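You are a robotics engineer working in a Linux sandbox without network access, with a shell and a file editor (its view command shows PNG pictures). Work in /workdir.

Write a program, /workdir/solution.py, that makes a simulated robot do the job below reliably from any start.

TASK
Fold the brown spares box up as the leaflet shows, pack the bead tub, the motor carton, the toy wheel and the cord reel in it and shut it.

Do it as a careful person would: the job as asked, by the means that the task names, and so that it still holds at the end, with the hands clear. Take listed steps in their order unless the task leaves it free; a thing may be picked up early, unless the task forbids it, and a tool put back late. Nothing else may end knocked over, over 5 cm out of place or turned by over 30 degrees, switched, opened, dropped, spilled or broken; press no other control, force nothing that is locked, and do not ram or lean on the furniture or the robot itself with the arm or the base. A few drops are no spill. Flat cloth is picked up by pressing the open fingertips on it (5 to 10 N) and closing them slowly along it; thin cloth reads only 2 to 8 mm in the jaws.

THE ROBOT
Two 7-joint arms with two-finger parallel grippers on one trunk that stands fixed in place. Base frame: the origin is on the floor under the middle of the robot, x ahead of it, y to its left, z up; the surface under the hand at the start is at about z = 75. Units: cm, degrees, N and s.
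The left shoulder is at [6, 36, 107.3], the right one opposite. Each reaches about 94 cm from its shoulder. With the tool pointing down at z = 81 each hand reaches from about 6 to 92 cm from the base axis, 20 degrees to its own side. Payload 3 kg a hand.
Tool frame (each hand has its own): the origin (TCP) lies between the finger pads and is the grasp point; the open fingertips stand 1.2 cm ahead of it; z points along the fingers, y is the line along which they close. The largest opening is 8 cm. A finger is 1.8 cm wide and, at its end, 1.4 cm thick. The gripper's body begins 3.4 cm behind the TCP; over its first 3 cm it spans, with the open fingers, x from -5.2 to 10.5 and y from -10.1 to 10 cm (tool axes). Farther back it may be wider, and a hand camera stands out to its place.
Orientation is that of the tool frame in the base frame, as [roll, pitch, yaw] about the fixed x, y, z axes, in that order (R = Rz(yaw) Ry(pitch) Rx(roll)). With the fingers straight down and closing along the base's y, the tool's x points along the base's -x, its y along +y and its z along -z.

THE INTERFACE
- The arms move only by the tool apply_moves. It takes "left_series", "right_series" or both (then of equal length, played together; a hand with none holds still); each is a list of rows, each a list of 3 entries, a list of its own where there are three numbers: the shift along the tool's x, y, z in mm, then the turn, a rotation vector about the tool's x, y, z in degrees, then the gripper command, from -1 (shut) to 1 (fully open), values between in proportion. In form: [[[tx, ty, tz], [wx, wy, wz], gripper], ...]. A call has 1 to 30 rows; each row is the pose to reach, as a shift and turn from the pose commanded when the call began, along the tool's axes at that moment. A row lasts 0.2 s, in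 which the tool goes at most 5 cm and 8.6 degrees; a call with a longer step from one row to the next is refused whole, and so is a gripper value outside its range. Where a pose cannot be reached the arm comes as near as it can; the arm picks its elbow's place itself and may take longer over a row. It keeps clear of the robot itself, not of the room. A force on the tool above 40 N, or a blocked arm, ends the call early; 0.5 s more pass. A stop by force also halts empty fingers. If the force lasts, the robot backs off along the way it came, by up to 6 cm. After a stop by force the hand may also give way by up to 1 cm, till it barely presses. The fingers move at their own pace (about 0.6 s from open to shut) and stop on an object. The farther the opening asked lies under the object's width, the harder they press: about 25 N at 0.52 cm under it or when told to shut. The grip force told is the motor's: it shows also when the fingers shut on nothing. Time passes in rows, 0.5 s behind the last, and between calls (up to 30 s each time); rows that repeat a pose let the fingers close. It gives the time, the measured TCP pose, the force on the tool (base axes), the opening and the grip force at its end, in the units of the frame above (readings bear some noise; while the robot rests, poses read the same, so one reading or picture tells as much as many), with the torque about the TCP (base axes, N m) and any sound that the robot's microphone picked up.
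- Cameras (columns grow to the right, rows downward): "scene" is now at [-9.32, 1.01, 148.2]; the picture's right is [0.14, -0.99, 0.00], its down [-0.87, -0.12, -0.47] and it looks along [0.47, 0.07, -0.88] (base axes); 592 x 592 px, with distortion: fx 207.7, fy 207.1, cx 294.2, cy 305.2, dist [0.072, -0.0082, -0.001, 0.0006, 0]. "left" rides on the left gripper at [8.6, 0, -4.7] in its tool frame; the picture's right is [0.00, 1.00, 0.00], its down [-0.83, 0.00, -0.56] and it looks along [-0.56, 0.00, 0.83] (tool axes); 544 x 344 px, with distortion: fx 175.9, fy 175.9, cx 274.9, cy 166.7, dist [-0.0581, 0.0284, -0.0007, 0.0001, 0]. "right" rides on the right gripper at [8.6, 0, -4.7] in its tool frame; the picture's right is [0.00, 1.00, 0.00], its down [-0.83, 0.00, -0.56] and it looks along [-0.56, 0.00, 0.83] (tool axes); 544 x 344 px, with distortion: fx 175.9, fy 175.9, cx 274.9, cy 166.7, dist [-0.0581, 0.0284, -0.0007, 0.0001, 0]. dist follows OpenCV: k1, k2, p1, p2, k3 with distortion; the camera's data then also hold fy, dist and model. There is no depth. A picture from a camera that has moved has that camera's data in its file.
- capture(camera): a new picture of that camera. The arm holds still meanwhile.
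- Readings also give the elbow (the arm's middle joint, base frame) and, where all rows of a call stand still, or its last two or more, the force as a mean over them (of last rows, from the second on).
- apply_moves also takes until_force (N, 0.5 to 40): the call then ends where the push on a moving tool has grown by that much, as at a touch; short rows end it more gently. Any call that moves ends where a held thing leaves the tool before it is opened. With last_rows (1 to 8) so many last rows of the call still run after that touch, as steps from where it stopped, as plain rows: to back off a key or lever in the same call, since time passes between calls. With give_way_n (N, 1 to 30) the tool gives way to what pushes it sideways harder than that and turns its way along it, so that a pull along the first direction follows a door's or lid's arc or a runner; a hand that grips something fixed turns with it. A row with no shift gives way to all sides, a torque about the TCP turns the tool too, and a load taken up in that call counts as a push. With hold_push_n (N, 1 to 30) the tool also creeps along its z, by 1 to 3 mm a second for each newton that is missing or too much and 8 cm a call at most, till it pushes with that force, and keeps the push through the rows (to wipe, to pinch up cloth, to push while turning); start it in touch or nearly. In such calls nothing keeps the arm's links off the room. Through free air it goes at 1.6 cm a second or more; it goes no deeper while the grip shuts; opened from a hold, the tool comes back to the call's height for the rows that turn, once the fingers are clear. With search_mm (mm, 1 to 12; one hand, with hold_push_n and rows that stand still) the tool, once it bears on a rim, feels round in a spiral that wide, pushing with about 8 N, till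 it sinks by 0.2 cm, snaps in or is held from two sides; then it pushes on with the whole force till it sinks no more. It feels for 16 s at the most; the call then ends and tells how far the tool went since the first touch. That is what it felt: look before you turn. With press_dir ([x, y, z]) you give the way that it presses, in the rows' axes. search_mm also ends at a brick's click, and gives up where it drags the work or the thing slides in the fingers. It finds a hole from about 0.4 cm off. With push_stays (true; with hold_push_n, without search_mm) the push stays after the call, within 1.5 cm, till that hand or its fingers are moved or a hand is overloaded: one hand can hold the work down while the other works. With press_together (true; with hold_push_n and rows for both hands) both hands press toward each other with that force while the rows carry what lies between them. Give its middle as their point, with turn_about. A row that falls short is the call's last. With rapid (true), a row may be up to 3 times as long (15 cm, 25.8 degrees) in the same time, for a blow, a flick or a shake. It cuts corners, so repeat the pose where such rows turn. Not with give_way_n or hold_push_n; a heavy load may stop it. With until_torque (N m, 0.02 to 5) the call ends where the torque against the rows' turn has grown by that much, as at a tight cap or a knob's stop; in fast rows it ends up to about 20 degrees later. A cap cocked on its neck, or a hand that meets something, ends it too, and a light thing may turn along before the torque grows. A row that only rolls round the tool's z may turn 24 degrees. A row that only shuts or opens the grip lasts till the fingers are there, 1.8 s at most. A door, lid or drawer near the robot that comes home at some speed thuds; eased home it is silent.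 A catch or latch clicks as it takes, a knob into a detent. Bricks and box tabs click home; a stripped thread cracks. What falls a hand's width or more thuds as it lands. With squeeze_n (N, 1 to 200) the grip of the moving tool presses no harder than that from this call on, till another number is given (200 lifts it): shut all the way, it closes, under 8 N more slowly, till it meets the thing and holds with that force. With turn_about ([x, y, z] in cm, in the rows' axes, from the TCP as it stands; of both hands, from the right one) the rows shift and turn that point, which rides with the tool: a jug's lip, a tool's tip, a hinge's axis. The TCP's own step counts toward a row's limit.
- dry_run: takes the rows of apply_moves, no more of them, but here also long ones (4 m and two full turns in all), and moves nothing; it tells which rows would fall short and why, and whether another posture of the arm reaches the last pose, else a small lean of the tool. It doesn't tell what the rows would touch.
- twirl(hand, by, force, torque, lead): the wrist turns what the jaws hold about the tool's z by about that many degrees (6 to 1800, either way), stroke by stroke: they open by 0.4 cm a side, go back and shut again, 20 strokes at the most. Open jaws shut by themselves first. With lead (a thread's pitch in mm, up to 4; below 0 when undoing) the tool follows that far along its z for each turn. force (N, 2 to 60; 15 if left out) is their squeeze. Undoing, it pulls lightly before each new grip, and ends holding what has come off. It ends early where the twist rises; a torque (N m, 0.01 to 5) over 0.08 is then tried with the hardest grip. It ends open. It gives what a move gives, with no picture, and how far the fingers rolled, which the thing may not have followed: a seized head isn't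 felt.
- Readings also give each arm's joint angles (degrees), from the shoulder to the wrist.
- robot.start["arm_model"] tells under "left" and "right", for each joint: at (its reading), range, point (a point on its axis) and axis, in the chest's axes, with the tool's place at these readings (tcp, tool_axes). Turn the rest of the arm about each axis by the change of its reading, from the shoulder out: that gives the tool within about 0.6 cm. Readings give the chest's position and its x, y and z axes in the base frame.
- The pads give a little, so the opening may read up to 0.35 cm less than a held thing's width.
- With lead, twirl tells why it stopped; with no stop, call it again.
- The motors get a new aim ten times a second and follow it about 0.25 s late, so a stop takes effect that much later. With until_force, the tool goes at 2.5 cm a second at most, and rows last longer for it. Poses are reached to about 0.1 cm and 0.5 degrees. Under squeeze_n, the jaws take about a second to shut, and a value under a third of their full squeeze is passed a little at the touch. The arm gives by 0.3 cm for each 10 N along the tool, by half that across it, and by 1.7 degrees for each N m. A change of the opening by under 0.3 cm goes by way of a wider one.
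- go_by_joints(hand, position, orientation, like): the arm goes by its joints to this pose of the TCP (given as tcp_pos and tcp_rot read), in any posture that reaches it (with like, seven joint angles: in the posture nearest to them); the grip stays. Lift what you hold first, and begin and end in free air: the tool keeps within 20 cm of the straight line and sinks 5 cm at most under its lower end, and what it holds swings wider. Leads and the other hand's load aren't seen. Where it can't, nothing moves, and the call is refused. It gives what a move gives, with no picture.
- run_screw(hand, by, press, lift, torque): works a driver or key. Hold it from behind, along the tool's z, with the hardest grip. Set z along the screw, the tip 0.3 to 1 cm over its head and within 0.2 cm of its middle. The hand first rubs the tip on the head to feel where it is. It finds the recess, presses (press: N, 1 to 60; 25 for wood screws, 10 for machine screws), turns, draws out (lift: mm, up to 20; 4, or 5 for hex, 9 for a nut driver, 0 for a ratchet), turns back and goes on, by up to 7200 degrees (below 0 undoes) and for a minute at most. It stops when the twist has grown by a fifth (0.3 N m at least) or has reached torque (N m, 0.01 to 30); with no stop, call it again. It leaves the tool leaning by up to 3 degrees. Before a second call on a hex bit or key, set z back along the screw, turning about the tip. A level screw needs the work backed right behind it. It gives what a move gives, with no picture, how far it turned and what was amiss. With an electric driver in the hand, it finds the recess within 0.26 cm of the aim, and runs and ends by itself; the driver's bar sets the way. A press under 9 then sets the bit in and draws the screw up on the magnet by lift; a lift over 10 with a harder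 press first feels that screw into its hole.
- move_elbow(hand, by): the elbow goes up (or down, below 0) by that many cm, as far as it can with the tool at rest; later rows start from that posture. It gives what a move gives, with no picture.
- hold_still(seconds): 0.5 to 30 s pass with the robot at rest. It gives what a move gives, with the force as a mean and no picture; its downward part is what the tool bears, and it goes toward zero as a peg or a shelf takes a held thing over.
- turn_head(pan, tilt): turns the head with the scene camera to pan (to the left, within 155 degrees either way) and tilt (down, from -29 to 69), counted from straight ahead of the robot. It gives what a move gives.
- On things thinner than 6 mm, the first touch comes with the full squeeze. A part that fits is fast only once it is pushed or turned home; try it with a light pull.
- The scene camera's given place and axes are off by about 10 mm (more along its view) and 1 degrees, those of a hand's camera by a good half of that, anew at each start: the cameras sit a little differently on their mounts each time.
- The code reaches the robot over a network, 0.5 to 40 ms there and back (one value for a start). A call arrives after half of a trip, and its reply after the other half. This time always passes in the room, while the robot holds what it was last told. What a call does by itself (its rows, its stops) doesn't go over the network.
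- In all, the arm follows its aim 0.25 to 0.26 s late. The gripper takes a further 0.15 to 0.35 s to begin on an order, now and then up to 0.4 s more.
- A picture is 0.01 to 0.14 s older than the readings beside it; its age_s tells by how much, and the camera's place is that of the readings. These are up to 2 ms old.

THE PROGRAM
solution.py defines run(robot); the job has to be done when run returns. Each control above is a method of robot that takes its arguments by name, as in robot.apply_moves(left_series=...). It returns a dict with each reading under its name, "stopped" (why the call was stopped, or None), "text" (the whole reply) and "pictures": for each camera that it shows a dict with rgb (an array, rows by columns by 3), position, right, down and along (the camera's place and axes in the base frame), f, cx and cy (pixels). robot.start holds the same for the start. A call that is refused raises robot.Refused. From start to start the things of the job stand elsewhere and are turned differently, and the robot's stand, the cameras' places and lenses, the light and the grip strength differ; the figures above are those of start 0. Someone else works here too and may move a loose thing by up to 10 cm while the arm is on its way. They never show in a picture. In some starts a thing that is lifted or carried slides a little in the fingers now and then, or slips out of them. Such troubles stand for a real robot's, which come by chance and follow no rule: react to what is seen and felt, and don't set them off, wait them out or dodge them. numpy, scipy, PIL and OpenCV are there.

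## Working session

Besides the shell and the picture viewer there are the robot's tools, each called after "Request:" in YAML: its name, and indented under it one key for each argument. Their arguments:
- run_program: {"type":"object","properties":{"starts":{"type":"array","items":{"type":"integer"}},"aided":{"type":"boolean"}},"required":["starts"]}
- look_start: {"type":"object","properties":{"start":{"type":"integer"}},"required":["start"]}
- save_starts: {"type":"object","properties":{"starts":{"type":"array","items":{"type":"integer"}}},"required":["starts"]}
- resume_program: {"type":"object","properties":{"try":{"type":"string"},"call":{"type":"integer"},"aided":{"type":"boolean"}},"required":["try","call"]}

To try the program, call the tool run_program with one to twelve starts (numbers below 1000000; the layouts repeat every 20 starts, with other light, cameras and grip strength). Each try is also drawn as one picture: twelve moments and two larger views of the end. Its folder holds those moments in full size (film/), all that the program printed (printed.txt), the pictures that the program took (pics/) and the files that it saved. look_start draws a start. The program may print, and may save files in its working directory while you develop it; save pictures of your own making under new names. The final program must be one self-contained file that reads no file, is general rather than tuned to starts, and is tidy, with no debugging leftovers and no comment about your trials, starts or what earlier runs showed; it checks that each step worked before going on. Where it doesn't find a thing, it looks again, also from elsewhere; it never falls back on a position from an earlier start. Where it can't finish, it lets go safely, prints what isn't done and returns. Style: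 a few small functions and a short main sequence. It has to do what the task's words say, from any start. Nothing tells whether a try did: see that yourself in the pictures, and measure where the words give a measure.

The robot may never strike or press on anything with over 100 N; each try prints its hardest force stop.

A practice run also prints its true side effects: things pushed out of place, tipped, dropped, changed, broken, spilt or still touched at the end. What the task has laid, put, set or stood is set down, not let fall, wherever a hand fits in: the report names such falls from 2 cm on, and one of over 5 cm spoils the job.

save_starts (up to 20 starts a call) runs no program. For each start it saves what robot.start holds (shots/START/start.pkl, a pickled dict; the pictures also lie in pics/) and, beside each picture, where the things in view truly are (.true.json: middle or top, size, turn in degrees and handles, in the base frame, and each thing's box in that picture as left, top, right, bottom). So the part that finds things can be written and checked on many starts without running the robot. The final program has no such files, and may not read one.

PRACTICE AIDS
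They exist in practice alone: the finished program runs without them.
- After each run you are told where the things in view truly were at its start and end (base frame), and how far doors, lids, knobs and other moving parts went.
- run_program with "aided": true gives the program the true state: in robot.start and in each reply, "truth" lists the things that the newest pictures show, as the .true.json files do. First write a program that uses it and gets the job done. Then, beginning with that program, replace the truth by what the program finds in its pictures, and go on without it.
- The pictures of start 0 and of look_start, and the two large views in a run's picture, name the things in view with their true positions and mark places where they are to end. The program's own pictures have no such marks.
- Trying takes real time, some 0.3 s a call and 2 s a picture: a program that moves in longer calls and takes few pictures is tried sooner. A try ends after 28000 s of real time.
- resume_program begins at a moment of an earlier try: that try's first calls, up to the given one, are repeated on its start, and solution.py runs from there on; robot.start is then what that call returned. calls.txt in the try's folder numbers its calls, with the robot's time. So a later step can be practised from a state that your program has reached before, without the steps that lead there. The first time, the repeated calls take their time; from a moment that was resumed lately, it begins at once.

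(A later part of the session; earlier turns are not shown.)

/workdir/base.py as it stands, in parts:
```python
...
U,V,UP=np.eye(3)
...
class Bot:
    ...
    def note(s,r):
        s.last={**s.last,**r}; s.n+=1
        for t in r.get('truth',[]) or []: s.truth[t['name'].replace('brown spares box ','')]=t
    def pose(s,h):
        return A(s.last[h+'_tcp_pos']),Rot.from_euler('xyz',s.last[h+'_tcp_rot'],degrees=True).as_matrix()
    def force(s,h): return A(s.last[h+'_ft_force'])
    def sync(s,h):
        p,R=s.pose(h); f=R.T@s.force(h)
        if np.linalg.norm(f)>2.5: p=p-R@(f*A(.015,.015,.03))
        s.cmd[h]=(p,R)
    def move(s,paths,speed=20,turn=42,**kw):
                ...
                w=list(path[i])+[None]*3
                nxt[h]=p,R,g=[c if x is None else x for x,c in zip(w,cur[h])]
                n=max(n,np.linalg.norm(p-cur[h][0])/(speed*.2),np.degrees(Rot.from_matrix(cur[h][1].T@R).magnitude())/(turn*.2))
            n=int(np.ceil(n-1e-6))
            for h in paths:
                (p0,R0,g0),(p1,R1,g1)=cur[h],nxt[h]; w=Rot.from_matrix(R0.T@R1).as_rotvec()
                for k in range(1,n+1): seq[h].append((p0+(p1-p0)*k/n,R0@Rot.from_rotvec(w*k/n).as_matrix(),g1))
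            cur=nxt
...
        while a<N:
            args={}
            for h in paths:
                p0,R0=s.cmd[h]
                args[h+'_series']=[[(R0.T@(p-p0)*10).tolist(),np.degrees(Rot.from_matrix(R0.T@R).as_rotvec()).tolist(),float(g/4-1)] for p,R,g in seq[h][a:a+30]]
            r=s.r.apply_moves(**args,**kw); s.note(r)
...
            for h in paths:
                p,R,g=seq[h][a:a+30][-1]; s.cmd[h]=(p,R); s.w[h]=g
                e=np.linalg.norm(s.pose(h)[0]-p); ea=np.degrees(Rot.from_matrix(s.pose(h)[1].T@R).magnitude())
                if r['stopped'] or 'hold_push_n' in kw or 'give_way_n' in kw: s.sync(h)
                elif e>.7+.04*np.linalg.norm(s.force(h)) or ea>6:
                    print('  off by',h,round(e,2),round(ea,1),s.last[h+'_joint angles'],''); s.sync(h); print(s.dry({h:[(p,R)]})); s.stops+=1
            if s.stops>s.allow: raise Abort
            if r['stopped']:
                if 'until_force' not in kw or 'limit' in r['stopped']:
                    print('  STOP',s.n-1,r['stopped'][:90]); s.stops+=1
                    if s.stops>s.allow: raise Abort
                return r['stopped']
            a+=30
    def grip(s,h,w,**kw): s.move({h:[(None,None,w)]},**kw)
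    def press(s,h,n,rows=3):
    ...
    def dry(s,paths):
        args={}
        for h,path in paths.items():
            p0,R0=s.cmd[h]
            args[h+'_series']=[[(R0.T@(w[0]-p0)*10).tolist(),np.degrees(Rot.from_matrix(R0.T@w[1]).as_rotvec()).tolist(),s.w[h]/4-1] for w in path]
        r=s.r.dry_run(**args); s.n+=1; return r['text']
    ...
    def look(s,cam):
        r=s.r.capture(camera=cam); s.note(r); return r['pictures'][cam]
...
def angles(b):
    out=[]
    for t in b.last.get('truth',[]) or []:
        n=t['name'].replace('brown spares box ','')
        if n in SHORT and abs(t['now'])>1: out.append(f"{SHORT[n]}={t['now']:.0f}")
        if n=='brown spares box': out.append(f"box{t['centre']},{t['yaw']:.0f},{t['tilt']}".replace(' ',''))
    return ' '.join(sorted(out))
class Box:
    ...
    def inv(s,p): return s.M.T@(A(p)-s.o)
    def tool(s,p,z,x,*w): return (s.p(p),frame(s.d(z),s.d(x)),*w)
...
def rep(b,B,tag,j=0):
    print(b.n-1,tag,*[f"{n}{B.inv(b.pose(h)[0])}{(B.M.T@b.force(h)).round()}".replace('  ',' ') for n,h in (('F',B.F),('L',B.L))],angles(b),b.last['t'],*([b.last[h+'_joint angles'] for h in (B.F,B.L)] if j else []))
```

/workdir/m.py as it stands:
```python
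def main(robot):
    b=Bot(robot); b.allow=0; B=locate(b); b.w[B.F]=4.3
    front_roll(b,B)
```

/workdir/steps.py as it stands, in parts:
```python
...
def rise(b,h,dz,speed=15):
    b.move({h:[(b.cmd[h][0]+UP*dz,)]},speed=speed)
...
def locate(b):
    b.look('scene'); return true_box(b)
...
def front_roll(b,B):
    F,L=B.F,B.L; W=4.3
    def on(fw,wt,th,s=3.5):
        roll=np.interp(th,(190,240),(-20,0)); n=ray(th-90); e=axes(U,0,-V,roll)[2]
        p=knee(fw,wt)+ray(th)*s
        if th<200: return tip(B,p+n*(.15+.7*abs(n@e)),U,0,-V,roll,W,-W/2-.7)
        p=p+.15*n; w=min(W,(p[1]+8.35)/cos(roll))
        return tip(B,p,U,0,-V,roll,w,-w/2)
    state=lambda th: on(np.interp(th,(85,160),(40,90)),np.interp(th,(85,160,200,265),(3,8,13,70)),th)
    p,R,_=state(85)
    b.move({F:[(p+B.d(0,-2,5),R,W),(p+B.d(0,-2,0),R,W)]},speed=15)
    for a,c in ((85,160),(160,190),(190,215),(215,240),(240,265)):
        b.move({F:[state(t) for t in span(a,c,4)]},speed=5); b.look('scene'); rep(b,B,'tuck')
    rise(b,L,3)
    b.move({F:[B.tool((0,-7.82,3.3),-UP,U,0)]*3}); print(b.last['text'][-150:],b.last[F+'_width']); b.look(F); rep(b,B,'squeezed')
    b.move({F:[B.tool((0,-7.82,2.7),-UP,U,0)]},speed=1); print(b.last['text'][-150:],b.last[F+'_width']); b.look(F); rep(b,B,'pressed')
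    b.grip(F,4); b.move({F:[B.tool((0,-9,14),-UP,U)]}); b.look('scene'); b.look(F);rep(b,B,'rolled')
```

Request:
resume_program:
  try: "037_start19"
  call: 104
  aided: true

```text
start 19: the program ran to its end; ended at 259 s after 9 calls; force stops 0; side effects: spares front is still touched; spares inner is still touched; spares lid is still touched; picture: runs/038_start19/film.png
truly, at the start (base frame, cm): brown spares box middle [43.0, 5.1, 75.1], turned 178.0 degrees; bead tub middle [36.4, 36.9, 76.3], turned -175.0 degrees; brown spares box inside top [43.0, 4.9, 75.3], turned 178.0 degrees; motor carton middle [49.3, 29.8, 76.3], turned 25.0 degrees; toy wheel middle [61.5, -30.0, 76.0], turned -68.0 degrees; cord reel middle [35.8, -35.2, 76.3], turned -31.0 degrees; brown spares box left lid wing middle [52.6, -16.7, 75.1], turned to 0.0 degrees (shut 90.0, open 0.0); brown spares box lid flap middle [42.1, -25.9, 75.1], turned to 0.0 degrees (shut 90.0, open 0.0); leaflet middle [73.6, 10.3, 88.3], turned -100.0 degrees; brown spares box left front ear middle [54.5, 15.5, 75.1], turned to -0.0 degrees (shut 90.0, open 0.0); brown spares box lid middle [42.4, -16.1, 75.1], turned to 0.0 degrees (shut 90.0, open 0.0); brown spares box inner wall middle [43.4, 21.8, 75.1], turned to -0.0 degrees (shut 90.0, open 0.0); brown spares box left back ear middle [54.0, -6.0, 75.1], turned to 0.0 degrees (shut 90.0, open 0.0); brown spares box wall top middle [43.3, 18.9, 75.1], turned to -0.0 degrees (shut 90.0, open 0.0); brown spares box front wall middle [43.3, 15.9, 75.1], turned to -0.0 degrees (shut 90.0, open 0.0); brown spares box back wall middle [42.7, -5.8, 75.1], turned to -0.0 degrees (shut 90.0, open 0.0)
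truly, at the end (base frame, cm): brown spares box middle [42.7, 5.2, 75.1], turned -177.0 degrees; bead tub middle [36.4, 36.9, 76.3], turned -175.0 degrees; brown spares box inside top [42.7, 5.1, 75.3], turned -177.0 degrees; motor carton middle [49.3, 29.8, 76.3], turned 25.0 degrees; toy wheel middle [61.5, -30.0, 76.0], turned -68.0 degrees; cord reel middle [35.8, -35.2, 76.3], turned -31.0 degrees; brown spares box inner wall middle [42.4, 11.6, 79.0], turned to 126.6 degrees (shut 90.0, open 0.0); brown spares box lid middle [43.7, -15.9, 75.1], turned to 0.0 degrees (shut 90.0, open 0.0); brown spares box wall top middle [42.3, 13.2, 80.8], turned to 15.6 degrees (shut 90.0, open 0.0); brown spares box front wall middle [42.3, 13.4, 77.8], turned to 90.3 degrees (shut 90.0, open 0.0); brown spares box right front ear middle [36.5, 12.8, 77.9], turned to 89.8 degrees (shut 90.0, open 0.0); brown spares box left front ear middle [48.2, 13.3, 78.0], turned to 89.9 degrees (shut 90.0, open 0.0); brown spares box lid flap middle [44.2, -25.7, 75.2], turned to 0.1 degrees (shut 90.0, open 0.0); brown spares box right lid wing middle [33.5, -16.7, 75.2], turned to 0.3 degrees (shut 90.0, open 0.0); brown spares box left lid wing middle [54.0, -15.7, 75.2], turned to 1.2 degrees (shut 90.0, open 0.0); brown spares box back wall middle [43.2, -5.6, 75.1], turned to -0.0 degrees (shut 90.0, open 0.0)
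truly, parts that move: brown spares box left lid wing turns from 90 (shut) to 0 (open) degrees: 0 at the start, 0 to 1.3 on the way, 1.2 at the end; brown spares box lid flap turns from 90 (shut) to 0 (open) degrees: 0 at the start, 0 to 0.1 on the way, 0.1 at the end; brown spares box left front ear turns from 90 (shut) to 0 (open) degrees: -0 at the start, -11.4 to 149.9 on the way, 89.9 at the end; brown spares box lid turns from 90 (shut) to 0 (open) degrees: 0 at the start, 0 to 0.4 on the way, 0 at the end; brown spares box inner wall turns from 90 (shut) to 0 (open) degrees: -0 at the start, -0 to 126.6 on the way, 126.6 at the end; brown spares box left back ear turns from 90 (shut) to 0 (open) degrees: 0 at the start, -11.6 to 150.7 on the way, 88 at the end; brown spares box wall top turns from 90 (shut) to 0 (open) degrees: -0 at the start, -0.2 to 15.6 on the way, 15.6 at the end; brown spares box front wall turns from 90 (shut) to 0 (open) degrees: -0 at the start, -0.3 to 90.5 on the way, 90.3 at the end
4 tuck F[-0. -7.9 7.5][-1. -1. 2.] L[ 0.2 21.6 1.7][ 1. -0. 15.] FW=90 IW=65 LFE=90 LW=1 RFE=90 WT=6 box[42.7,5.1,75.1],-177,0 251.0
6 tuck F[ 0. -7.6 6.2][-0. -0. 4.] L[ 0.2 21.6 1.7][ 0. -0. 15.] FW=90 IW=88 LFE=91 LW=1 RFE=90 WT=11 box[42.7,5.1,75.1],-177,0 253.4
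8 tuck F[ 0.1 -6.8 5.1][0. 2. 3.] L[ 0.2 21.6 1.7][ 0. 0. 15.] FW=90 IW=114 LFE=90 LW=1 RFE=90 WT=10 box[42.7,5.1,75.1],-177,0 256.1
  STOP 9 stopped in row 8 (left hand): the held thing left the tool; the commanded pose is now the 
aborted
```

```bash
cd /workdir; python - <<'E'
s=open('base.py').read()
old=s[s.index("        N=len(next(iter(seq.values())))"):s.index("    def grip(")]
new='''        N=len(next(iter(seq.values()))); a=0
        while a<N:
            args={}
            for h in paths:
                p0,R0=s.cmd[h]
                args[h+'_series']=[[(R0.T@(p-p0)*10).tolist(),np.degrees(Rot.from_matrix(R0.T@R).as_rotvec()).tolist(),float(g/4-1)] for p,R,g in seq[h][a:a+30]]
            r=s.r.apply_moves(**args,**kw); s.note(r)
            if r['stopped'] and 'left the tool' in r['stopped']:
                print('  slip',s.n-1,r['stopped'][:40])
                for h in paths: s.sync(h)
                a+=max(1,int(r['stopped'].split('row ')[1].split()[0].strip(':,'))-2); continue
            for h in paths:
                p,R,g=seq[h][a:a+30][-1]; s.cmd[h]=(p,R); s.w[h]=g
                e=np.linalg.norm(s.pose(h)[0]-p); ea=np.degrees(Rot.from_matrix(s.pose(h)[1].T@R).magnitude())
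                if r['stopped'] or 'hold_push_n' in kw or 'give_way_n' in kw: s.sync(h)
                elif e>.7+.04*np.linalg.norm(s.force(h)) or ea>6:
                    print('  off by',h,round(e,2),round(ea,1),s.last[h+'_joint angles'],''); s.sync(h); print(s.dry({h:[(p,R)]})); s.stops+=1
            if s.stops>s.allow: raise Abort
            if r['stopped']:
                if 'until_force' not in kw or 'limit' in r['stopped']:
                    print('  STOP',s.n-1,r['stopped'][:90]); s.stops+=1
                    if s.stops>s.allow: raise Abort
                return r['stopped']
            a+=30
'''
open('base.py','w').write(s.replace(old,new))
E
cat base.py steps.py m.py > solution.py
```

```text
(no output)
```

Request:
resume_program:
  try: "037_start19"
  call: 104
  aided: true

```text
start 19: the program ran to its end; ended at 270 s after 21 calls; force stops 0; side effects: none; picture: runs/039_start19/film.png
truly, at the start (base frame, cm): brown spares box middle [43.0, 5.1, 75.1], turned 178.0 degrees; bead tub middle [36.4, 36.9, 76.3], turned -175.0 degrees; brown spares box inside top [43.0, 4.9, 75.3], turned 178.0 degrees; motor carton middle [49.3, 29.8, 76.3], turned 25.0 degrees; toy wheel middle [61.5, -30.0, 76.0], turned -68.0 degrees; cord reel middle [35.8, -35.2, 76.3], turned -31.0 degrees; brown spares box left lid wing middle [52.6, -16.7, 75.1], turned to 0.0 degrees (shut 90.0, open 0.0); brown spares box lid flap middle [42.1, -25.9, 75.1], turned to 0.0 degrees (shut 90.0, open 0.0); leaflet middle [73.6, 10.3, 88.3], turned -100.0 degrees; brown spares box left front ear middle [54.5, 15.5, 75.1], turned to -0.0 degrees (shut 90.0, open 0.0); brown spares box lid middle [42.4, -16.1, 75.1], turned to 0.0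 degrees (shut 90.0, open 0.0); brown spares box inner wall middle [43.4, 21.8, 75.1], turned to -0.0 degrees (shut 90.0, open 0.0); brown spares box left back ear middle [54.0, -6.0, 75.1], turned to 0.0 degrees (shut 90.0, open 0.0); brown spares box wall top middle [43.3, 18.9, 75.1], turned to -0.0 degrees (shut 90.0, open 0.0); brown spares box front wall middle [43.3, 15.9, 75.1], turned to -0.0 degrees (shut 90.0, open 0.0); brown spares box back wall middle [42.7, -5.8, 75.1], turned to -0.0 degrees (shut 90.0, open 0.0)
truly, at the end (base frame, cm): brown spares box middle [42.6, 5.7, 75.1], turned -177.0 degrees; bead tub middle [36.4, 36.9, 76.3], turned -175.0 degrees; brown spares box inside top [42.6, 5.6, 75.3], turned -177.0 degrees; motor carton middle [49.3, 29.8, 76.3], turned 25.0 degrees; toy wheel middle [61.5, -30.0, 76.0], turned -68.0 degrees; cord reel middle [35.8, -35.2, 76.3], turned -31.0 degrees; brown spares box lid middle [43.6, -15.4, 75.2], turned to -0.1 degrees (shut 90.0, open 0.0); brown spares box inner wall middle [42.2, 14.9, 81.2], turned to 72.0 degrees (shut 90.0, open 0.0); brown spares box lid flap middle [44.1, -25.2, 75.2], turned to 0.4 degrees (shut 90.0, open 0.0); brown spares box wall top middle [42.1, 17.2, 79.7], turned to 29.5 degrees (shut 90.0, open 0.0); brown spares box right lid wing middle [33.4, -16.2, 75.2], turned to 0.3 degrees (shut 90.0, open 0.0); brown spares box left lid wing middle [53.9, -15.2, 75.2], turned to 1.1 degrees (shut 90.0, open 0.0); brown spares box front wall middle [42.1, 15.5, 77.3], turned to 52.0 degrees (shut 90.0, open 0.0); brown spares box back wall middle [43.1, -5.1, 75.2], turned to 0.1 degrees (shut 90.0, open 0.0); brown spares box right front ear middle [36.4, 13.4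, 77.9], turned to 88.2 degrees (shut 90.0, open 0.0); brown spares box left front ear middle [48.2, 14.0, 78.0], turned to 87.6 degrees (shut 90.0, open 0.0)
truly, parts that move: brown spares box left lid wing turns from 90 (shut) to 0 (open) degrees: 0 at the start, 0 to 1.2 on the way, 1.1 at the end; brown spares box lid flap turns from 90 (shut) to 0 (open) degrees: 0 at the start, 0 to 0.4 on the way, 0.4 at the end; brown spares box left front ear turns from 90 (shut) to 0 (open) degrees: -0 at the start, -0 to 90.6 on the way, 87.6 at the end; brown spares box lid turns from 90 (shut) to 0 (open) degrees: 0 at the start, -0.1 to 0 on the way, -0.1 at the end; brown spares box inner wall turns from 90 (shut) to 0 (open) degrees: -0 at the start, -0 to 125.9 on the way, 72 at the end; brown spares box left back ear turns from 90 (shut) to 0 (open) degrees: 0 at the start, 0 to 0 on the way, 0 at the end; brown spares box wall top turns from 90 (shut) to 0 (open) degrees: -0 at the start, -0 to 58.7 on the way, 29.5 at the end; brown spares box front wall turns from 90 (shut) to 0 (open) degrees: -0 at the start, -0 to 90.5 on the way, 52 at the end
4 tuck F[-0. -7.9 7.6][-1. -1. 1.] L[ 0.2 21.6 1.7][ 2. -1. 15.] FW=90 IW=64 LFE=90 LW=1 RFE=90 RS=87 WT=6 box[42.7,5.1,75.1],-177,0 251.0
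6 tuck F[ 0. -7.6 6.2][ 1. -0. 3.] L[ 0.2 21.6 1.7][ 1. -1. 16.] FW=90 IW=88 LFE=91 LW=1 RFE=90 RS=87 WT=11 box[42.7,5.1,75.1],-177,0 253.4
8 tuck F[ 0.1 -6.8 5. ][-0. 0. 2.] L[ 0.2 21.6 1.7][ 1. 0. 16.] FW=90 IW=114 LFE=90 LW=1 RFE=90 RS=87 WT=10 box[42.7,5.1,75.1],-177,0 255.5
10 tuck F[ 0. -7.  4.3][0. 0. 6.] L[ 0.2 21.6 1.7][ 1. 0. 14.] FW=90 IW=126 LFE=90 LW=1 RFE=90 RS=87 WT=19 box[42.7,5.1,75.1],-177,0 258.6
12 tuck F[ 0. -7.6 3.5][-0. 2. 5.] L[ 0.2 21.5 1.7][ 1. 0. 14.] FW=90 IW=123 LFE=90 LW=1 RFE=90 RS=88 WT=48 box[42.7,5.1,75.2],-177,0 261.6
0.0, -130.0]
chest position: [0.01, -0.02, 107.28]
chest axes: [[1.0, 0.0, 0.0001], [0.0, 1.0, 0.0], [-0.0001, 0.0, 1.0]]
head pan, tilt: [-1.4, 54.5] 0.9
15 squeezed F[ 0. -7.8 3.3][ 0. -1. 5.] L[ 0.2 21.6 4.2][-1. -0. 0.] FW=90 IW=122 LFE=90 LW=1 RFE=90 RS=88 WT=58 box[42.7,5.1,75.2],-177,0 264.0
.0, -130.0]
chest position: [-0.02, -0.02, 107.28]
chest axes: [[1.0, 0.0, 0.0004], [0.0, 1.0, 0.0], [-0.0004, 0.0, 1.0]]
head pan, tilt: [-1.4, 54.5] 0.9
17 pressed F[ 0. -7.8 3.3][ 3. -3. 20.] L[ 0.3 21.6 4.2][ 0. 1. -0.] FW=90 IW=121 LFE=90 LW=1 RFE=90 RS=88 WT=59 box[42.7,5.1,75.2],-177,0 265.1
21 rolled F[ 0.1 -9. 13.8][-0. 1. 0.] L[ 0.2 21.6 4.2][0. 0. 0.] FW=52 IW=72 LFE=88 LW=1 RFE=88 WT=30 box[42.6,5.7,75.1],-177,0 269.6
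```

```bash
cd /workdir; python - <<'E'
s=open('steps.py').read()
old=s[s.index("    rise(b,L,3)\n    b.move({F:[B.tool((0,-7.82,3.3)"):]
new='''    rise(b,L,3)
    b.move({F:[B.tool((0,-7.82,3.3),-UP,U,1.15)]*3}); rep(b,B,'squeezed'); print(b.last[F+'_width'],list(b.last))
    for z in (2.6,2.3,2.0,1.7,1.4):
        b.move({F:[B.tool((0,-7.82,z),-UP,U,1.15)]},speed=1.5); print([l for l in b.last['text'].split('\\n') if 'sound' in l or 'click' in l],b.last[F+'_width']); rep(b,B,'pressed')
        if b.force(F)[2]>22: break
    b.grip(F,4); b.move({F:[B.tool((0,-8,14),-UP,U)]}); b.look('scene'); b.look(F);rep(b,B,'rolled')
'''
open('steps.py','w').write(s.replace(old,new))
E
cat base.py steps.py m.py > solution.py
```

```text
(no output)
```

Request:
resume_program:
  try: "037_start19"
  call: 104
  aided: true

```text
start 19: the program ran to its end; ended at 273 s after 23 calls; force stops 0; side effects: spares inner is still touched; spares roll is still touched; picture: runs/040_start19/film.png
truly, at the start (base frame, cm): brown spares box middle [43.0, 5.1, 75.1], turned 178.0 degrees; bead tub middle [36.4, 36.9, 76.3], turned -175.0 degrees; brown spares box inside top [43.0, 4.9, 75.3], turned 178.0 degrees; motor carton middle [49.3, 29.8, 76.3], turned 25.0 degrees; toy wheel middle [61.5, -30.0, 76.0], turned -68.0 degrees; cord reel middle [35.8, -35.2, 76.3], turned -31.0 degrees; brown spares box left lid wing middle [52.6, -16.7, 75.1], turned to 0.0 degrees (shut 90.0, open 0.0); brown spares box lid flap middle [42.1, -25.9, 75.1], turned to 0.0 degrees (shut 90.0, open 0.0); leaflet middle [73.6, 10.3, 88.3], turned -100.0 degrees; brown spares box left front ear middle [54.5, 15.5, 75.1], turned to -0.0 degrees (shut 90.0, open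 0.0); brown spares box lid middle [42.4, -16.1, 75.1], turned to 0.0 degrees (shut 90.0, open 0.0); brown spares box inner wall middle [43.4, 21.8, 75.1], turned to -0.0 degrees (shut 90.0, open 0.0); brown spares box left back ear middle [54.0, -6.0, 75.1], turned to 0.0 degrees (shut 90.0, open 0.0); brown spares box wall top middle [43.3, 18.9, 75.1], turned to -0.0 degrees (shut 90.0, open 0.0); brown spares box front wall middle [43.3, 15.9, 75.1], turned to -0.0 degrees (shut 90.0, open 0.0); brown spares box back wall middle [42.7, -5.8, 75.1], turned to -0.0 degrees (shut 90.0, open 0.0)
truly, at the end (base frame, cm): brown spares box middle [42.8, 5.2, 75.1], turned -177.0 degrees; bead tub middle [36.4, 36.9, 76.3], turned -175.0 degrees; brown spares box inside top [42.8, 5.0, 75.3], turned -177.0 degrees; motor carton middle [49.3, 29.8, 76.3], turned 25.0 degrees; cord reel middle [35.8, -35.2, 76.3], turned -31.0 degrees; brown spares box front wall middle [42.3, 13.4, 77.8], turned to 89.0 degrees (shut 90.0, open 0.0); brown spares box inner wall middle [42.4, 11.8, 78.5], turned to 104.4 degrees (shut 90.0, open 0.0); brown spares box wall top middle [42.4, 13.1, 80.7], turned to 53.4 degrees (shut 90.0, open 0.0); brown spares box lid middle [44.0, -15.9, 75.1], turned to 0.0 degrees (shut 90.0, open 0.0); brown spares box left front ear middle [48.2, 13.3, 78.0], turned to 89.5 degrees (shut 90.0, open 0.0); brown spares box right front ear middle [36.6, 12.7, 77.9], turned to 89.5 degrees (shut 90.0, open 0.0); brown spares box lid flap middle [44.6, -25.7, 75.2], turned to 0.1 degrees (shut 90.0, open 0.0); brown spares box right lid wing middle [33.8, -16.8, 75.2], turned to 0.3 degrees (shut 90.0, open 0.0); brown spares box left lid wing middle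 [54.3, -15.7, 75.2], turned to 1.1 degrees (shut 90.0, open 0.0); brown spares box left side middle [51.6, 5.7, 77.8], turned to 87.0 degrees (shut 90.0, open 0.0); brown spares box right side middle [34.1, 4.7, 77.8], turned to 88.0 degrees (shut 90.0, open 0.0)
truly, parts that move: brown spares box left lid wing turns from 90 (shut) to 0 (open) degrees: 0 at the start, 0 to 1.2 on the way, 1.1 at the end; brown spares box lid flap turns from 90 (shut) to 0 (open) degrees: 0 at the start, 0 to 0.1 on the way, 0.1 at the end; brown spares box left front ear turns from 90 (shut) to 0 (open) degrees: -0 at the start, -0 to 90.5 on the way, 89.5 at the end; brown spares box lid turns from 90 (shut) to 0 (open) degrees: 0 at the start, 0 to 0 on the way, 0 at the end; brown spares box inner wall turns from 90 (shut) to 0 (open) degrees: -0 at the start, -0 to 126 on the way, 104.4 at the end; brown spares box left back ear turns from 90 (shut) to 0 (open) degrees: 0 at the start, 0 to 0 on the way, 0 at the end; brown spares box wall top turns from 90 (shut) to 0 (open) degrees: -0 at the start, -0 to 67.5 on the way, 53.4 at the end; brown spares box front wall turns from 90 (shut) to 0 (open) degrees: -0 at the start, -0 to 90.6 on the way, 89 at the end
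4 tuck F[-0. -7.9 7.6][-1. -1. 1.] L[ 0.2 21.6 1.7][ 1. -0. 15.] FW=90 IW=64 LFE=90 LW=1 RFE=90 RS=87 WT=6 box[42.7,5.1,75.1],-177,0 251.0
6 tuck F[ 0. -7.6 6.2][-1. -0. 4.] L[ 0.2 21.6 1.7][ 1. -1. 15.] FW=90 IW=88 LFE=90 LW=1 RFE=90 RS=87 WT=11 box[42.7,5.1,75.1],-177,0 253.4
8 tuck F[ 0.1 -6.8 5. ][-0. -0. 2.] L[ 0.2 21.6 1.7][ 1. -0. 15.] FW=90 IW=114 LFE=90 LW=1 RFE=90 RS=87 WT=10 box[42.7,5.1,75.1],-177,0 256.1
10 tuck F[ 0. -7.  4.3][1. 1. 7.] L[ 0.2 21.6 1.7][ 0. -0. 14.] FW=90 IW=124 LFE=90 LW=1 RFE=90 RS=87 WT=20 box[42.7,5.1,75.1],-177,0 258.8
  slip 11 stopped in row 1 (left hand): the held t
13 tuck F[-0.1 -7.6 3.7][ 2. -1. 10.] L[ 0.2 21.6 1.7][0. 1. 1.] FW=90 IW=123 LFE=90 LW=1 RFE=90 RS=88 WT=46 box[42.8,5.2,75.1],-177,0 262.0
  slip 15 stopped in row 3 (left hand): the held t
16 squeezed F[-0. -7.9 3.4][ 0. 0. -0.] L[ 0.1 21.6 4.6][-0. -0. -0.] FW=91 IW=124 LFE=90 LW=1 RFE=90 RS=88 WT=54 box[42.8,5.2,75.2],-177,0 265.2
0.94 ['stopped', 'text', 't', 'left_tcp_pos', 'left_tcp_rot', 'left_ft_force', 'left_wrist_torque', 'left_width', 'left_gripper_force', 'left_joint angles', 'left_elbow', 'right_tcp_pos', 'right_tcp_rot', 'right_ft_force', 'right_wrist_torque', 'right_width', 'right_gripper_force', 'right_joint angles', 'right_elbow', "left joints allow a turn about the tool's z of", 'chest position', 'chest axes', 'head pan, tilt', 'truth', 'pictures', 'arm_model', 'taken', 'stopped in row 1 (left hand)', "right joints allow a turn about the tool's z of", 'left_mean force', 'right_mean force', 'stopped in row 3 (left hand)']
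[] 1.0
17 pressed F[-0.1 -7.8 2.6][-1. 1. -0.] L[ 0.1 21.6 4.6][-0. 0. -1.] FW=90 IW=122 LFE=90 LS=88 LW=1 RFE=90 WT=55 box[42.8,5.1,75.2],-177,0 266.8
[] 1.21
18 pressed F[-0.1 -7.7 2.5][-1. -1. 9.] L[ 0.1 21.6 4.7][ 1. 1. -0.] FW=90 IW=120 LFE=90 LS=88 LW=1 RFE=90 RS=88 WT=55 box[42.8,5.2,75.1],-177,0 268.2
[] 1.21
19 pressed F[-0.1 -7.7 2.5][ 1. -3. 13.] L[ 0.2 21.6 4.7][-0. -0. 0.] FW=90 IW=120 LFE=90 LS=88 LW=1 RFE=90 RS=88 WT=55 box[42.8,5.2,75.1],-177,0 268.9
[] 1.21
20 pressed F[-0.1 -7.8 2.5][ 2. -4. 21.] L[ 0.2 21.6 4.7][-0. -0. 1.] FW=90 IW=115 LFE=90 LS=88 LW=1 RFE=90 RS=88 WT=61 box[42.8,5.2,75.2],-177,0 270.3
[] 1.29
21 pressed F[-0.1 -7.7 2.4][ 4. -3. 28.] L[ 0.2 21.6 4.7][0. 0. 0.] FW=90 IW=108 LFE=90 LS=88 LW=1 RFE=90 RS=88 WT=68 box[42.8,5.2,75.2],-177,0 271.0
  off by left 1.16 0.6 [54.6, 21.4, -16.6, 147.5, 27.6, 12.7, 15.4] 
every row is in reach
aborted
```

```bash
cd /workdir; python - <<'E'
s=open('steps.py').read()
s=s.replace("b.move({F:[B.tool((0,-7.82,3.3),-UP,U,1.15)]*3}); rep(b,B,'squeezed'); print(b.last[F+'_width'],list(b.last))","b.move({F:[B.tool((0,-7.82,3.3),-UP,U,.85)]*3}); rep(b,B,'squeezed'); print(b.last[F+'_width'],b.last[F+'_gripper_force'])")
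s=s.replace("for z in (2.6,2.3,2.0,1.7,1.4):","for z in (2.4,2.0,1.7,1.5,1.3,1.15,1.0,.85):")
s=s.replace("B.tool((0,-7.82,z),-UP,U,1.15)","B.tool((0,-7.82,z),-UP,U,.85)").replace("if b.force(F)[2]>22: break","if b.force(F)[2]>35: break")
s=s.replace("b.grip(F,4); b.move({F:[B.tool((0,-8,14),-UP,U)]})","rise(b,F,1.2,3); b.grip(F,4); b.move({F:[B.tool((0,-8,14),-UP,U)]})")
open('steps.py','w').write(s)
E
sed -i 's/b.allow=0/b.allow=2/' m.py; cat base.py steps.py m.py > solution.py; cat runs/040_start19/calls.txt | tail -26 | head -16
```

```text
102 242.1 s apply_moves
103 243.2 s apply_moves
104 244.9 s apply_moves
105 244.9 s capture
106 246.2 s apply_moves
107 251.0 s apply_moves
108 251.0 s capture
109 253.4 s apply_moves
110 253.4 s capture
111 256.1 s apply_moves
112 256.1 s capture
113 258.8 s apply_moves
114 258.8 s capture
115 259.5 s apply_moves
116 262.0 s apply_moves
117 262.0 s capture
```

Request:
resume_program:
  try: "037_start19"
  call: 104
  aided: true

```text
start 19: the program ran to its end; ended at 281 s after 28 calls; force stops 2, the hardest at 42 N; side effects: none; picture: runs/041_start19/film.png
truly, at the start (base frame, cm): brown spares box middle [43.0, 5.1, 75.1], turned 178.0 degrees; bead tub middle [36.4, 36.9, 76.3], turned -175.0 degrees; brown spares box inside top [43.0, 4.9, 75.3], turned 178.0 degrees; motor carton middle [49.3, 29.8, 76.3], turned 25.0 degrees; toy wheel middle [61.5, -30.0, 76.0], turned -68.0 degrees; cord reel middle [35.8, -35.2, 76.3], turned -31.0 degrees; brown spares box left lid wing middle [52.6, -16.7, 75.1], turned to 0.0 degrees (shut 90.0, open 0.0); brown spares box lid flap middle [42.1, -25.9, 75.1], turned to 0.0 degrees (shut 90.0, open 0.0); leaflet middle [73.6, 10.3,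 88.3], turned -100.0 degrees; brown spares box left front ear middle [54.5, 15.5, 75.1], turned to -0.0 degrees (shut 90.0, open 0.0); brown spares box lid middle [42.4, -16.1, 75.1], turned to 0.0 degrees (shut 90.0, open 0.0); brown spares box inner wall middle [43.4, 21.8, 75.1], turned to -0.0 degrees (shut 90.0, open 0.0); brown spares box left back ear middle [54.0, -6.0, 75.1], turned to 0.0 degrees (shut 90.0, open 0.0); brown spares box wall top middle [43.3, 18.9, 75.1], turned to -0.0 degrees (shut 90.0, open 0.0); brown spares box front wall middle [43.3, 15.9, 75.1], turned to -0.0 degrees (shut 90.0, open 0.0); brown spares box back wall middle [42.7, -5.8, 75.1], turned to -0.0 degrees (shut 90.0, open 0.0)
truly, at the end (base frame, cm): brown spares box middle [42.7, 4.8, 75.2], turned -177.0 degrees; bead tub middle [36.4, 36.9, 76.3], turned -175.0 degrees; brown spares box inside top [42.7, 4.6, 75.3], turned -177.0 degrees; motor carton middle [49.3, 29.8, 76.3], turned 25.0 degrees; toy wheel middle [61.5, -30.0, 76.0], turned -68.0 degrees; cord reel middle [35.8, -35.2, 76.3], turned -31.0 degrees; brown spares box lid middle [43.9, -16.3, 75.1], turned to 0.0 degrees (shut 90.0, open 0.0); brown spares box inner wall middle [42.2, 13.6, 80.7], turned to 73.2 degrees (shut 90.0, open 0.0); brown spares box wall top middle [42.1, 16.2, 79.7], turned to 39.2 degrees (shut 90.0, open 0.0); brown spares box lid flap middle [44.4, -26.1, 75.2], turned to 0.3 degrees (shut 90.0, open 0.0); brown spares box right lid wing middle [33.7, -17.2, 75.2], turned to 0.2 degrees (shut 90.0, open 0.0); brown spares box left lid wing middle [54.1, -16.1, 75.2], turned to 1.1 degrees (shut 90.0, open 0.0); brown spares box back wall middle [43.3, -6.0, 75.2],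 turned to -0.0 degrees (shut 90.0, open 0.0); brown spares box front wall middle [42.2, 14.6, 77.3], turned to 52.0 degrees (shut 90.0, open 0.0); brown spares box left front ear middle [48.2, 13.0, 78.0], turned to 87.7 degrees (shut 90.0, open 0.0); brown spares box right front ear middle [36.4, 12.4, 77.9], turned to 87.9 degrees (shut 90.0, open 0.0)
truly, parts that move: brown spares box left lid wing turns from 90 (shut) to 0 (open) degrees: 0 at the start, 0 to 1.2 on the way, 1.1 at the end; brown spares box lid flap turns from 90 (shut) to 0 (open) degrees: 0 at the start, 0 to 0.3 on the way, 0.3 at the end; brown spares box left front ear turns from 90 (shut) to 0 (open) degrees: -0 at the start, -0 to 90.6 on the way, 87.7 at the end; brown spares box lid turns from 90 (shut) to 0 (open) degrees: 0 at the start, -0.5 to 0.3 on the way, 0 at the end; brown spares box inner wall turns from 90 (shut) to 0 (open) degrees: -0 at the start, -0 to 129.2 on the way, 73.2 at the end; brown spares box left back ear turns from 90 (shut) to 0 (open) degrees: 0 at the start, 0 to 0 on the way, 0 at the end; brown spares box wall top turns from 90 (shut) to 0 (open) degrees: -0 at the start, -0 to 73.2 on the way, 39.2 at the end; brown spares box front wall turns from 90 (shut) to 0 (open) degrees: -0 at the start, -0 to 90.6 on the way, 52 at the end
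1. 2.] L[ 0.2 21.6 1.7][ 1. 0. 15.] FW=90 IW=65 LFE=90 LW=1 RFE=90 RS=87 WT=6 box[42.7,5.1,75.1],-177,0 251.0
6 tuck F[ 0. -7.6 6.3][ 0. -1. 4.] L[ 0.2 21.6 1.7][ 0. -0. 15.] FW=90 IW=87 LFE=91 LW=1 RFE=90 RS=87 WT=11 box[42.7,5.1,75.1],-177,0 253.4
8 tuck F[ 0.1 -6.8 5. ][0. 2. 3.] L[ 0.2 21.6 1.7][ 0. 1. 16.] FW=88 IW=118 LFE=89 LW=1 RFE=89 RS=87 WT=8 box[42.7,5.0,75.1],-177,0 256.8
10 tuck F[-0. -6.8 4.3][-1. 3. 6.] L[ 0.2 21.6 1.7][ 1. 1. 17.] FW=90 IW=129 LFE=90 LW=1 RFE=90 RS=87 WT=16 box[42.7,5.0,75.2],-177,0 259.2
  slip 11 stopped in row 1 (left hand): the held t
13 tuck F[-0.1 -7.6 3.7][ 2. -1. 10.] L[ 0.2 21.6 1.7][-1. 0. 2.] FW=90 IW=124 LFE=90 LW=1 RFE=90 RS=88 WT=46 box[42.7,5.1,75.1],-177,0 262.4
  slip 14 stopped in row 1 (left hand): the held t
15 squeezed F[-0.1 -7.8 3.4][-0. -1. 0.] L[ 0.2 21.7 4.7][ 0. 1. -0.] FW=91 IW=122 LFE=90 LS=88 LW=1 RFE=90 RS=88 WT=56 box[42.8,5.1,75.1],-177,0 265.0
0.93 15.0
[] 0.9
16 pressed F[-0.2 -7.9 3. ][ 2. -3. 17.] L[ 0.2 21.7 4.7][-0. -0. -0.] FW=90 IW=120 LFE=90 LS=88 LW=1 RFE=90 WT=59 box[42.8,5.1,75.1],-177,0 266.2
[] 0.9
17 pressed F[-0.1 -7.8 2.6][ 0. -1. 16.] L[ 0.2 21.7 4.7][ 0. 0. -0.] FW=90 IW=120 LFE=90 LS=88 LW=1 RFE=90 WT=60 box[42.8,5.1,75.2],-177,0 267.1
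[] 0.9
18 pressed F[-0.1 -7.8 2.5][ 5. -2. 21.] L[ 0.2 21.7 4.7][-0. 0. -1.] FW=90 IW=120 LFE=90 LS=88 LW=1 RFE=90 WT=60 box[42.8,5.1,75.2],-177,0 267.8
[] 0.9
19 pressed F[-0.1 -7.8 2.5][ 4. -4. 25.] L[ 0.2 21.7 4.7][-0. -0. -0.] FW=90 IW=119 LFE=90 LS=88 LW=1 RFE=90 WT=60 box[42.8,5.1,75.2],-177,0 268.6
[] 0.9
20 pressed F[-0.1 -7.8 2.5][ 4. -5. 31.] L[ 0.2 21.7 4.7][-0. -1. 1.] FW=90 IW=119 LFE=90 LS=88 LW=1 RFE=90 WT=61 box[42.8,5.1,75.2],-177,0 269.3
[] 0.91
21 pressed F[-0.1 -7.8 2.4][ 5. -6. 34.] L[ 0.2 21.7 4.7][ 0. -0. 1.] FW=90 IW=117 LFE=90 LS=88 LW=1 RFE=90 WT=62 box[42.8,5.1,75.2],-177,0 270.0
  STOP 22 stopped in row 1 (left hand): the force on the tool passed its limit at 41 N (the readings
[] 0.93
22 pressed F[-0.2 -7.8 2.4][0. 0. 3.] L[ 0.2 21.7 4.7][ 0. -1. -1.] FW=90 IW=112 LFE=90 LS=88 LW=1 RFE=90 WT=68 box[42.8,5.0,75.2],-177,0 271.0
  STOP 23 stopped in row 5 (left hand): the force on the tool passed its limit at 42 N (the readings
[] 0.97
23 pressed F[-0.2 -7.8 2.3][-1. 0. 0.] L[ 0.2 21.7 4.7][-0. -0. -1.] FW=90 IW=107 LFE=90 LS=88 LW=1 RFE=90 WT=73 box[42.8,5.0,75.2],-177,0 272.7
28 rolled F[-0. -8.1 13.9][ 0. -1. -0.] L[ 0.2 21.7 4.7][ 0. 1. -0.] FW=52 IW=73 LFE=88 LW=1 RFE=88 WT=39 box[42.7,4.8,75.2],-177,0 281.0
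```

```bash
cd /workdir; cat > m.py <<'E'
def main(robot):
    b=Bot(robot); b.allow=3; B=locate(b); F,L=B.F,B.L; b.w[F]=1.0
    def go(z,w,u=0,v=0,n=2,speed=1.5):
        b.move({F:[B.tool((u,-7.82+v,z),-UP,U,w)]*n},speed=speed)
        ex=[k for k in b.last['text'].split('\n') if not k.startswith(('left','right','chest','head','t:'))]
        a=[x for x in angles(b).split() if x[:2] in('FW','WT','IW')]
        print(z,w,u,v,'->',B.inv(b.pose(F)[0])[2].round(2),b.last[F+'_width'],b.last[F+'_gripper_force'],(B.M.T@b.force(F)).round(),*a,ex)
    go(3.0,1.3); go(2.0,1.3); go(1.5,1.3)
    for k in range(2):
        for w in (1.7,1.3,.95): go(1.4-.1*k,w)
    for u in (.4,-.4,.4,-.4,0): go(1.25,1.0,u)
    rise(b,F,1.2,3); b.grip(F,4); b.move({F:[B.tool((0,-8,14),-UP,U)]}); b.look('scene'); rep(b,B,'end')
E
cat base.py steps.py m.py > solution.py
```

```text
(no output)
```

Request:
resume_program:
  try: "041_start19"
  call: 117
  aided: true

```text
start 19: the program ran to its end; ended at 291 s after 22 calls; force stops 2, the hardest at 40 N; side effects: spares lid is still touched; picture: runs/042_start19/film.png
truly, at the start (base frame, cm): brown spares box middle [43.0, 5.1, 75.1], turned 178.0 degrees; bead tub middle [36.4, 36.9, 76.3], turned -175.0 degrees; brown spares box inside top [43.0, 4.9, 75.3], turned 178.0 degrees; motor carton middle [49.3, 29.8, 76.3], turned 25.0 degrees; toy wheel middle [61.5, -30.0, 76.0], turned -68.0 degrees; cord reel middle [35.8, -35.2, 76.3], turned -31.0 degrees; brown spares box left lid wing middle [52.6, -16.7, 75.1], turned to 0.0 degrees (shut 90.0, open 0.0); brown spares box lid flap middle [42.1, -25.9, 75.1], turned to 0.0 degrees (shut 90.0, open 0.0); leaflet middle [73.6, 10.3, 88.3], turned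 -100.0 degrees; brown spares box left front ear middle [54.5, 15.5, 75.1], turned to -0.0 degrees (shut 90.0, open 0.0); brown spares box lid middle [42.4, -16.1, 75.1], turned to 0.0 degrees (shut 90.0, open 0.0); brown spares box inner wall middle [43.4, 21.8, 75.1], turned to -0.0 degrees (shut 90.0, open 0.0); brown spares box left back ear middle [54.0, -6.0, 75.1], turned to 0.0 degrees (shut 90.0, open 0.0); brown spares box wall top middle [43.3, 18.9, 75.1], turned to -0.0 degrees (shut 90.0, open 0.0); brown spares box front wall middle [43.3, 15.9, 75.1], turned to -0.0 degrees (shut 90.0, open 0.0); brown spares box back wall middle [42.7, -5.8, 75.1], turned to -0.0 degrees (shut 90.0, open 0.0)
truly, at the end (base frame, cm): brown spares box middle [42.7, 6.3, 75.1], turned -177.0 degrees; bead tub middle [36.4, 36.9, 76.3], turned -175.0 degrees; brown spares box inside top [42.7, 6.1, 75.3], turned -177.0 degrees; motor carton middle [49.3, 29.8, 76.3], turned 25.0 degrees; cord reel middle [35.8, -35.2, 76.3], turned -31.0 degrees; brown spares box lid middle [43.9, -14.8, 75.1], turned to -0.0 degrees (shut 90.0, open 0.0); brown spares box lid flap middle [44.5, -24.6, 75.2], turned to 0.3 degrees (shut 90.0, open 0.0); brown spares box inner wall middle [42.1, 15.2, 80.7], turned to 73.1 degrees (shut 90.0, open 0.0); brown spares box right lid wing middle [33.7, -15.7, 75.2], turned to 0.2 degrees (shut 90.0, open 0.0); brown spares box wall top middle [42.0, 17.7, 79.7], turned to 39.5 degrees (shut 90.0, open 0.0); brown spares box left lid wing middle [54.2, -14.5, 75.2], turned to 1.1 degrees (shut 90.0, open 0.0); brown spares box front wall middle [42.1, 16.1, 77.3], turned to 52.0 degrees (shut 90.0, open 0.0); brown spares box back wall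 middle [43.3, -4.5, 75.1], turned to -0.0 degrees (shut 90.0, open 0.0); brown spares box right front ear middle [36.4, 13.9, 77.9], turned to 88.3 degrees (shut 90.0, open 0.0); brown spares box left front ear middle [48.1, 14.6, 78.0], turned to 87.5 degrees (shut 90.0, open 0.0); brown spares box right side middle [33.9, 5.8, 77.8], turned to 87.3 degrees (shut 90.0, open 0.0)
truly, parts that move: brown spares box left lid wing turns from 90 (shut) to 0 (open) degrees: 0 at the start, 0 to 1.2 on the way, 1.1 at the end; brown spares box lid flap turns from 90 (shut) to 0 (open) degrees: 0 at the start, 0 to 0.3 on the way, 0.3 at the end; brown spares box left front ear turns from 90 (shut) to 0 (open) degrees: -0 at the start, -0 to 90.6 on the way, 87.5 at the end; brown spares box lid turns from 90 (shut) to 0 (open) degrees: 0 at the start, -0.1 to 0.3 on the way, -0 at the end; brown spares box inner wall turns from 90 (shut) to 0 (open) degrees: -0 at the start, -0 to 129.2 on the way, 73.1 at the end; brown spares box left back ear turns from 90 (shut) to 0 (open) degrees: 0 at the start, 0 to 0 on the way, 0 at the end; brown spares box wall top turns from 90 (shut) to 0 (open) degrees: -0 at the start, -0 to 71.1 on the way, 39.5 at the end; brown spares box front wall turns from 90 (shut) to 0 (open) degrees: -0 at the start, -0 to 90.5 on the way, 52 at the end
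  slip 2 stopped in row 3 (left hand): the held t
  slip 3 stopped in row 2 (left hand): the held t
3.0 1.3 0 0 -> 3.04 1.23 6.4 [ 0. -1.  1.] FW=90 IW=122 WT=51 []
  STOP 5 stopped in row 5 (left hand): the force on the tool passed its limit at 40 N (the readings
2.0 1.3 0 0 -> 2.55 1.4 1.6 [-1. -1.  2.] FW=90 IW=120 WT=54 ['stops so far: 1, the hardest at 40 N', 'stopped in row 5 (left hand): the force on the tool passed its limit at 40 N (the readings are from after the stop); the commanded pose is now the measured one']
1.5 1.3 0 0 -> 2.37 1.48 13.9 [ 4. -4. 28.] FW=90 IW=101 WT=71 ['stops so far: 1, the hardest at 40 N']
1.4 1.7 0 0 -> 2.37 1.73 0.0 [ 5. -4. 29.] FW=90 IW=102 WT=71 ['stops so far: 1, the hardest at 40 N']
1.4 1.3 0 0 -> 2.37 1.45 11.5 [ 5. -4. 28.] FW=90 IW=102 WT=71 ['stops so far: 1, the hardest at 40 N']
  STOP 9 stopped in row 2 (left hand): the force on the tool passed its limit at 40 N (the readings
1.4 0.95 0 0 -> 2.38 0.93 7.7 [-1.  1.  1.] FW=90 IW=109 WT=71 ['stops so far: 2, the hardest at 40 N', 'stopped in row 2 (left hand): the force on the tool passed its limit at 40 N (the readings are from after the stop); the commanded pose is now the measured one']
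1.2999999999999998 1.7 0 0 -> 2.37 1.72 0.2 [ 6. -2. 30.] FW=90 IW=102 WT=71 ['stops so far: 2, the hardest at 40 N']
1.2999999999999998 1.3 0 0 -> 2.35 1.42 8.3 [ 6. -2. 29.] FW=90 IW=103 WT=70 ['stops so far: 2, the hardest at 40 N']
1.2999999999999998 0.95 0 0 -> 2.37 1.16 14.6 [ 6. -4. 29.] FW=90 IW=107 WT=70 ['stops so far: 2, the hardest at 40 N']
1.25 1.0 0.4 0 -> 2.37 1.16 9.3 [-6. -2. 29.] FW=90 IW=107 WT=70 ['stops so far: 2, the hardest at 40 N']
1.25 1.0 -0.4 0 -> 2.36 1.15 9.2 [ 7. -0. 32.] FW=90 IW=107 WT=70 ['stops so far: 2, the hardest at 40 N']
1.25 1.0 0.4 0 -> 2.39 1.15 9.1 [-7. -1. 28.] FW=90 IW=107 WT=70 ['stops so far: 2, the hardest at 40 N']
1.25 1.0 -0.4 0 -> 2.37 1.15 8.5 [ 8. -1. 31.] FW=90 IW=107 WT=70 ['stops so far: 2, the hardest at 40 N']
1.25 1.0 0 0 -> 2.37 1.15 8.6 [-1.  0. 28.] FW=90 IW=107 WT=70 ['stops so far: 2, the hardest at 40 N']
  slip 18 stopped in row 2 (left hand): the held t
22 end F[ 0.1 -8.2 13.9][-0. 1. 0.] L[ 0.2 21.7 1.7][ 0. -1. 0.] FW=52 IW=73 LFE=88 LW=1 RFE=88 RS=87 WT=40 box[42.7,6.3,75.1],-177,0 290.6
```

```bash
cd /workdir; cat > m.py <<'E'
def main(robot):
    b=Bot(robot); b.allow=5; B=locate(b); F,L=B.F,B.L; b.w[F]=1.0
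    def go(z,w,u=0,v=0,n=2,speed=.7):
        b.move({F:[B.tool((u,-7.82+v,z),-UP,U,w)]*n},speed=speed)
        ex=[k[:60] for k in b.last['text'].split('\n') if not k.startswith(('left','right','chest','head','t:','stop'))]
        a=[b.truth[k]['now'] for k in('front wall','wall top','inner wall','left side','right side')]
        print(z,w,u,v,'->',B.inv(b.pose(F)[0])[2].round(2),b.last[F+'_width'],b.last[F+'_gripper_force'],(B.M.T@b.force(F)).round(),a,round(sum(a[:3]),1),ex)
    go(3.0,1.4,speed=2); go(2.0,1.4); go(1.5,1.4); go(2.2,1.4); go(2.2,.9); go(1.7,.9); go(1.3,.9)
    for u in (.4,-.4,.4): go(1.25,.9,u,speed=1.5)
    go(1.25,.6); go(1.25,1.0); go(1.1,1.0)
    for u in (.4,-.4,.4): go(1.1,1.0,u,speed=1.5)
    rise(b,F,1.2,3); b.grip(F,4); b.move({F:[B.tool((0,-8,14),-UP,U)]}); b.look('scene'); rep(b,B,'end')
E
cat base.py steps.py m.py > solution.py
```

```text
(no output)
```

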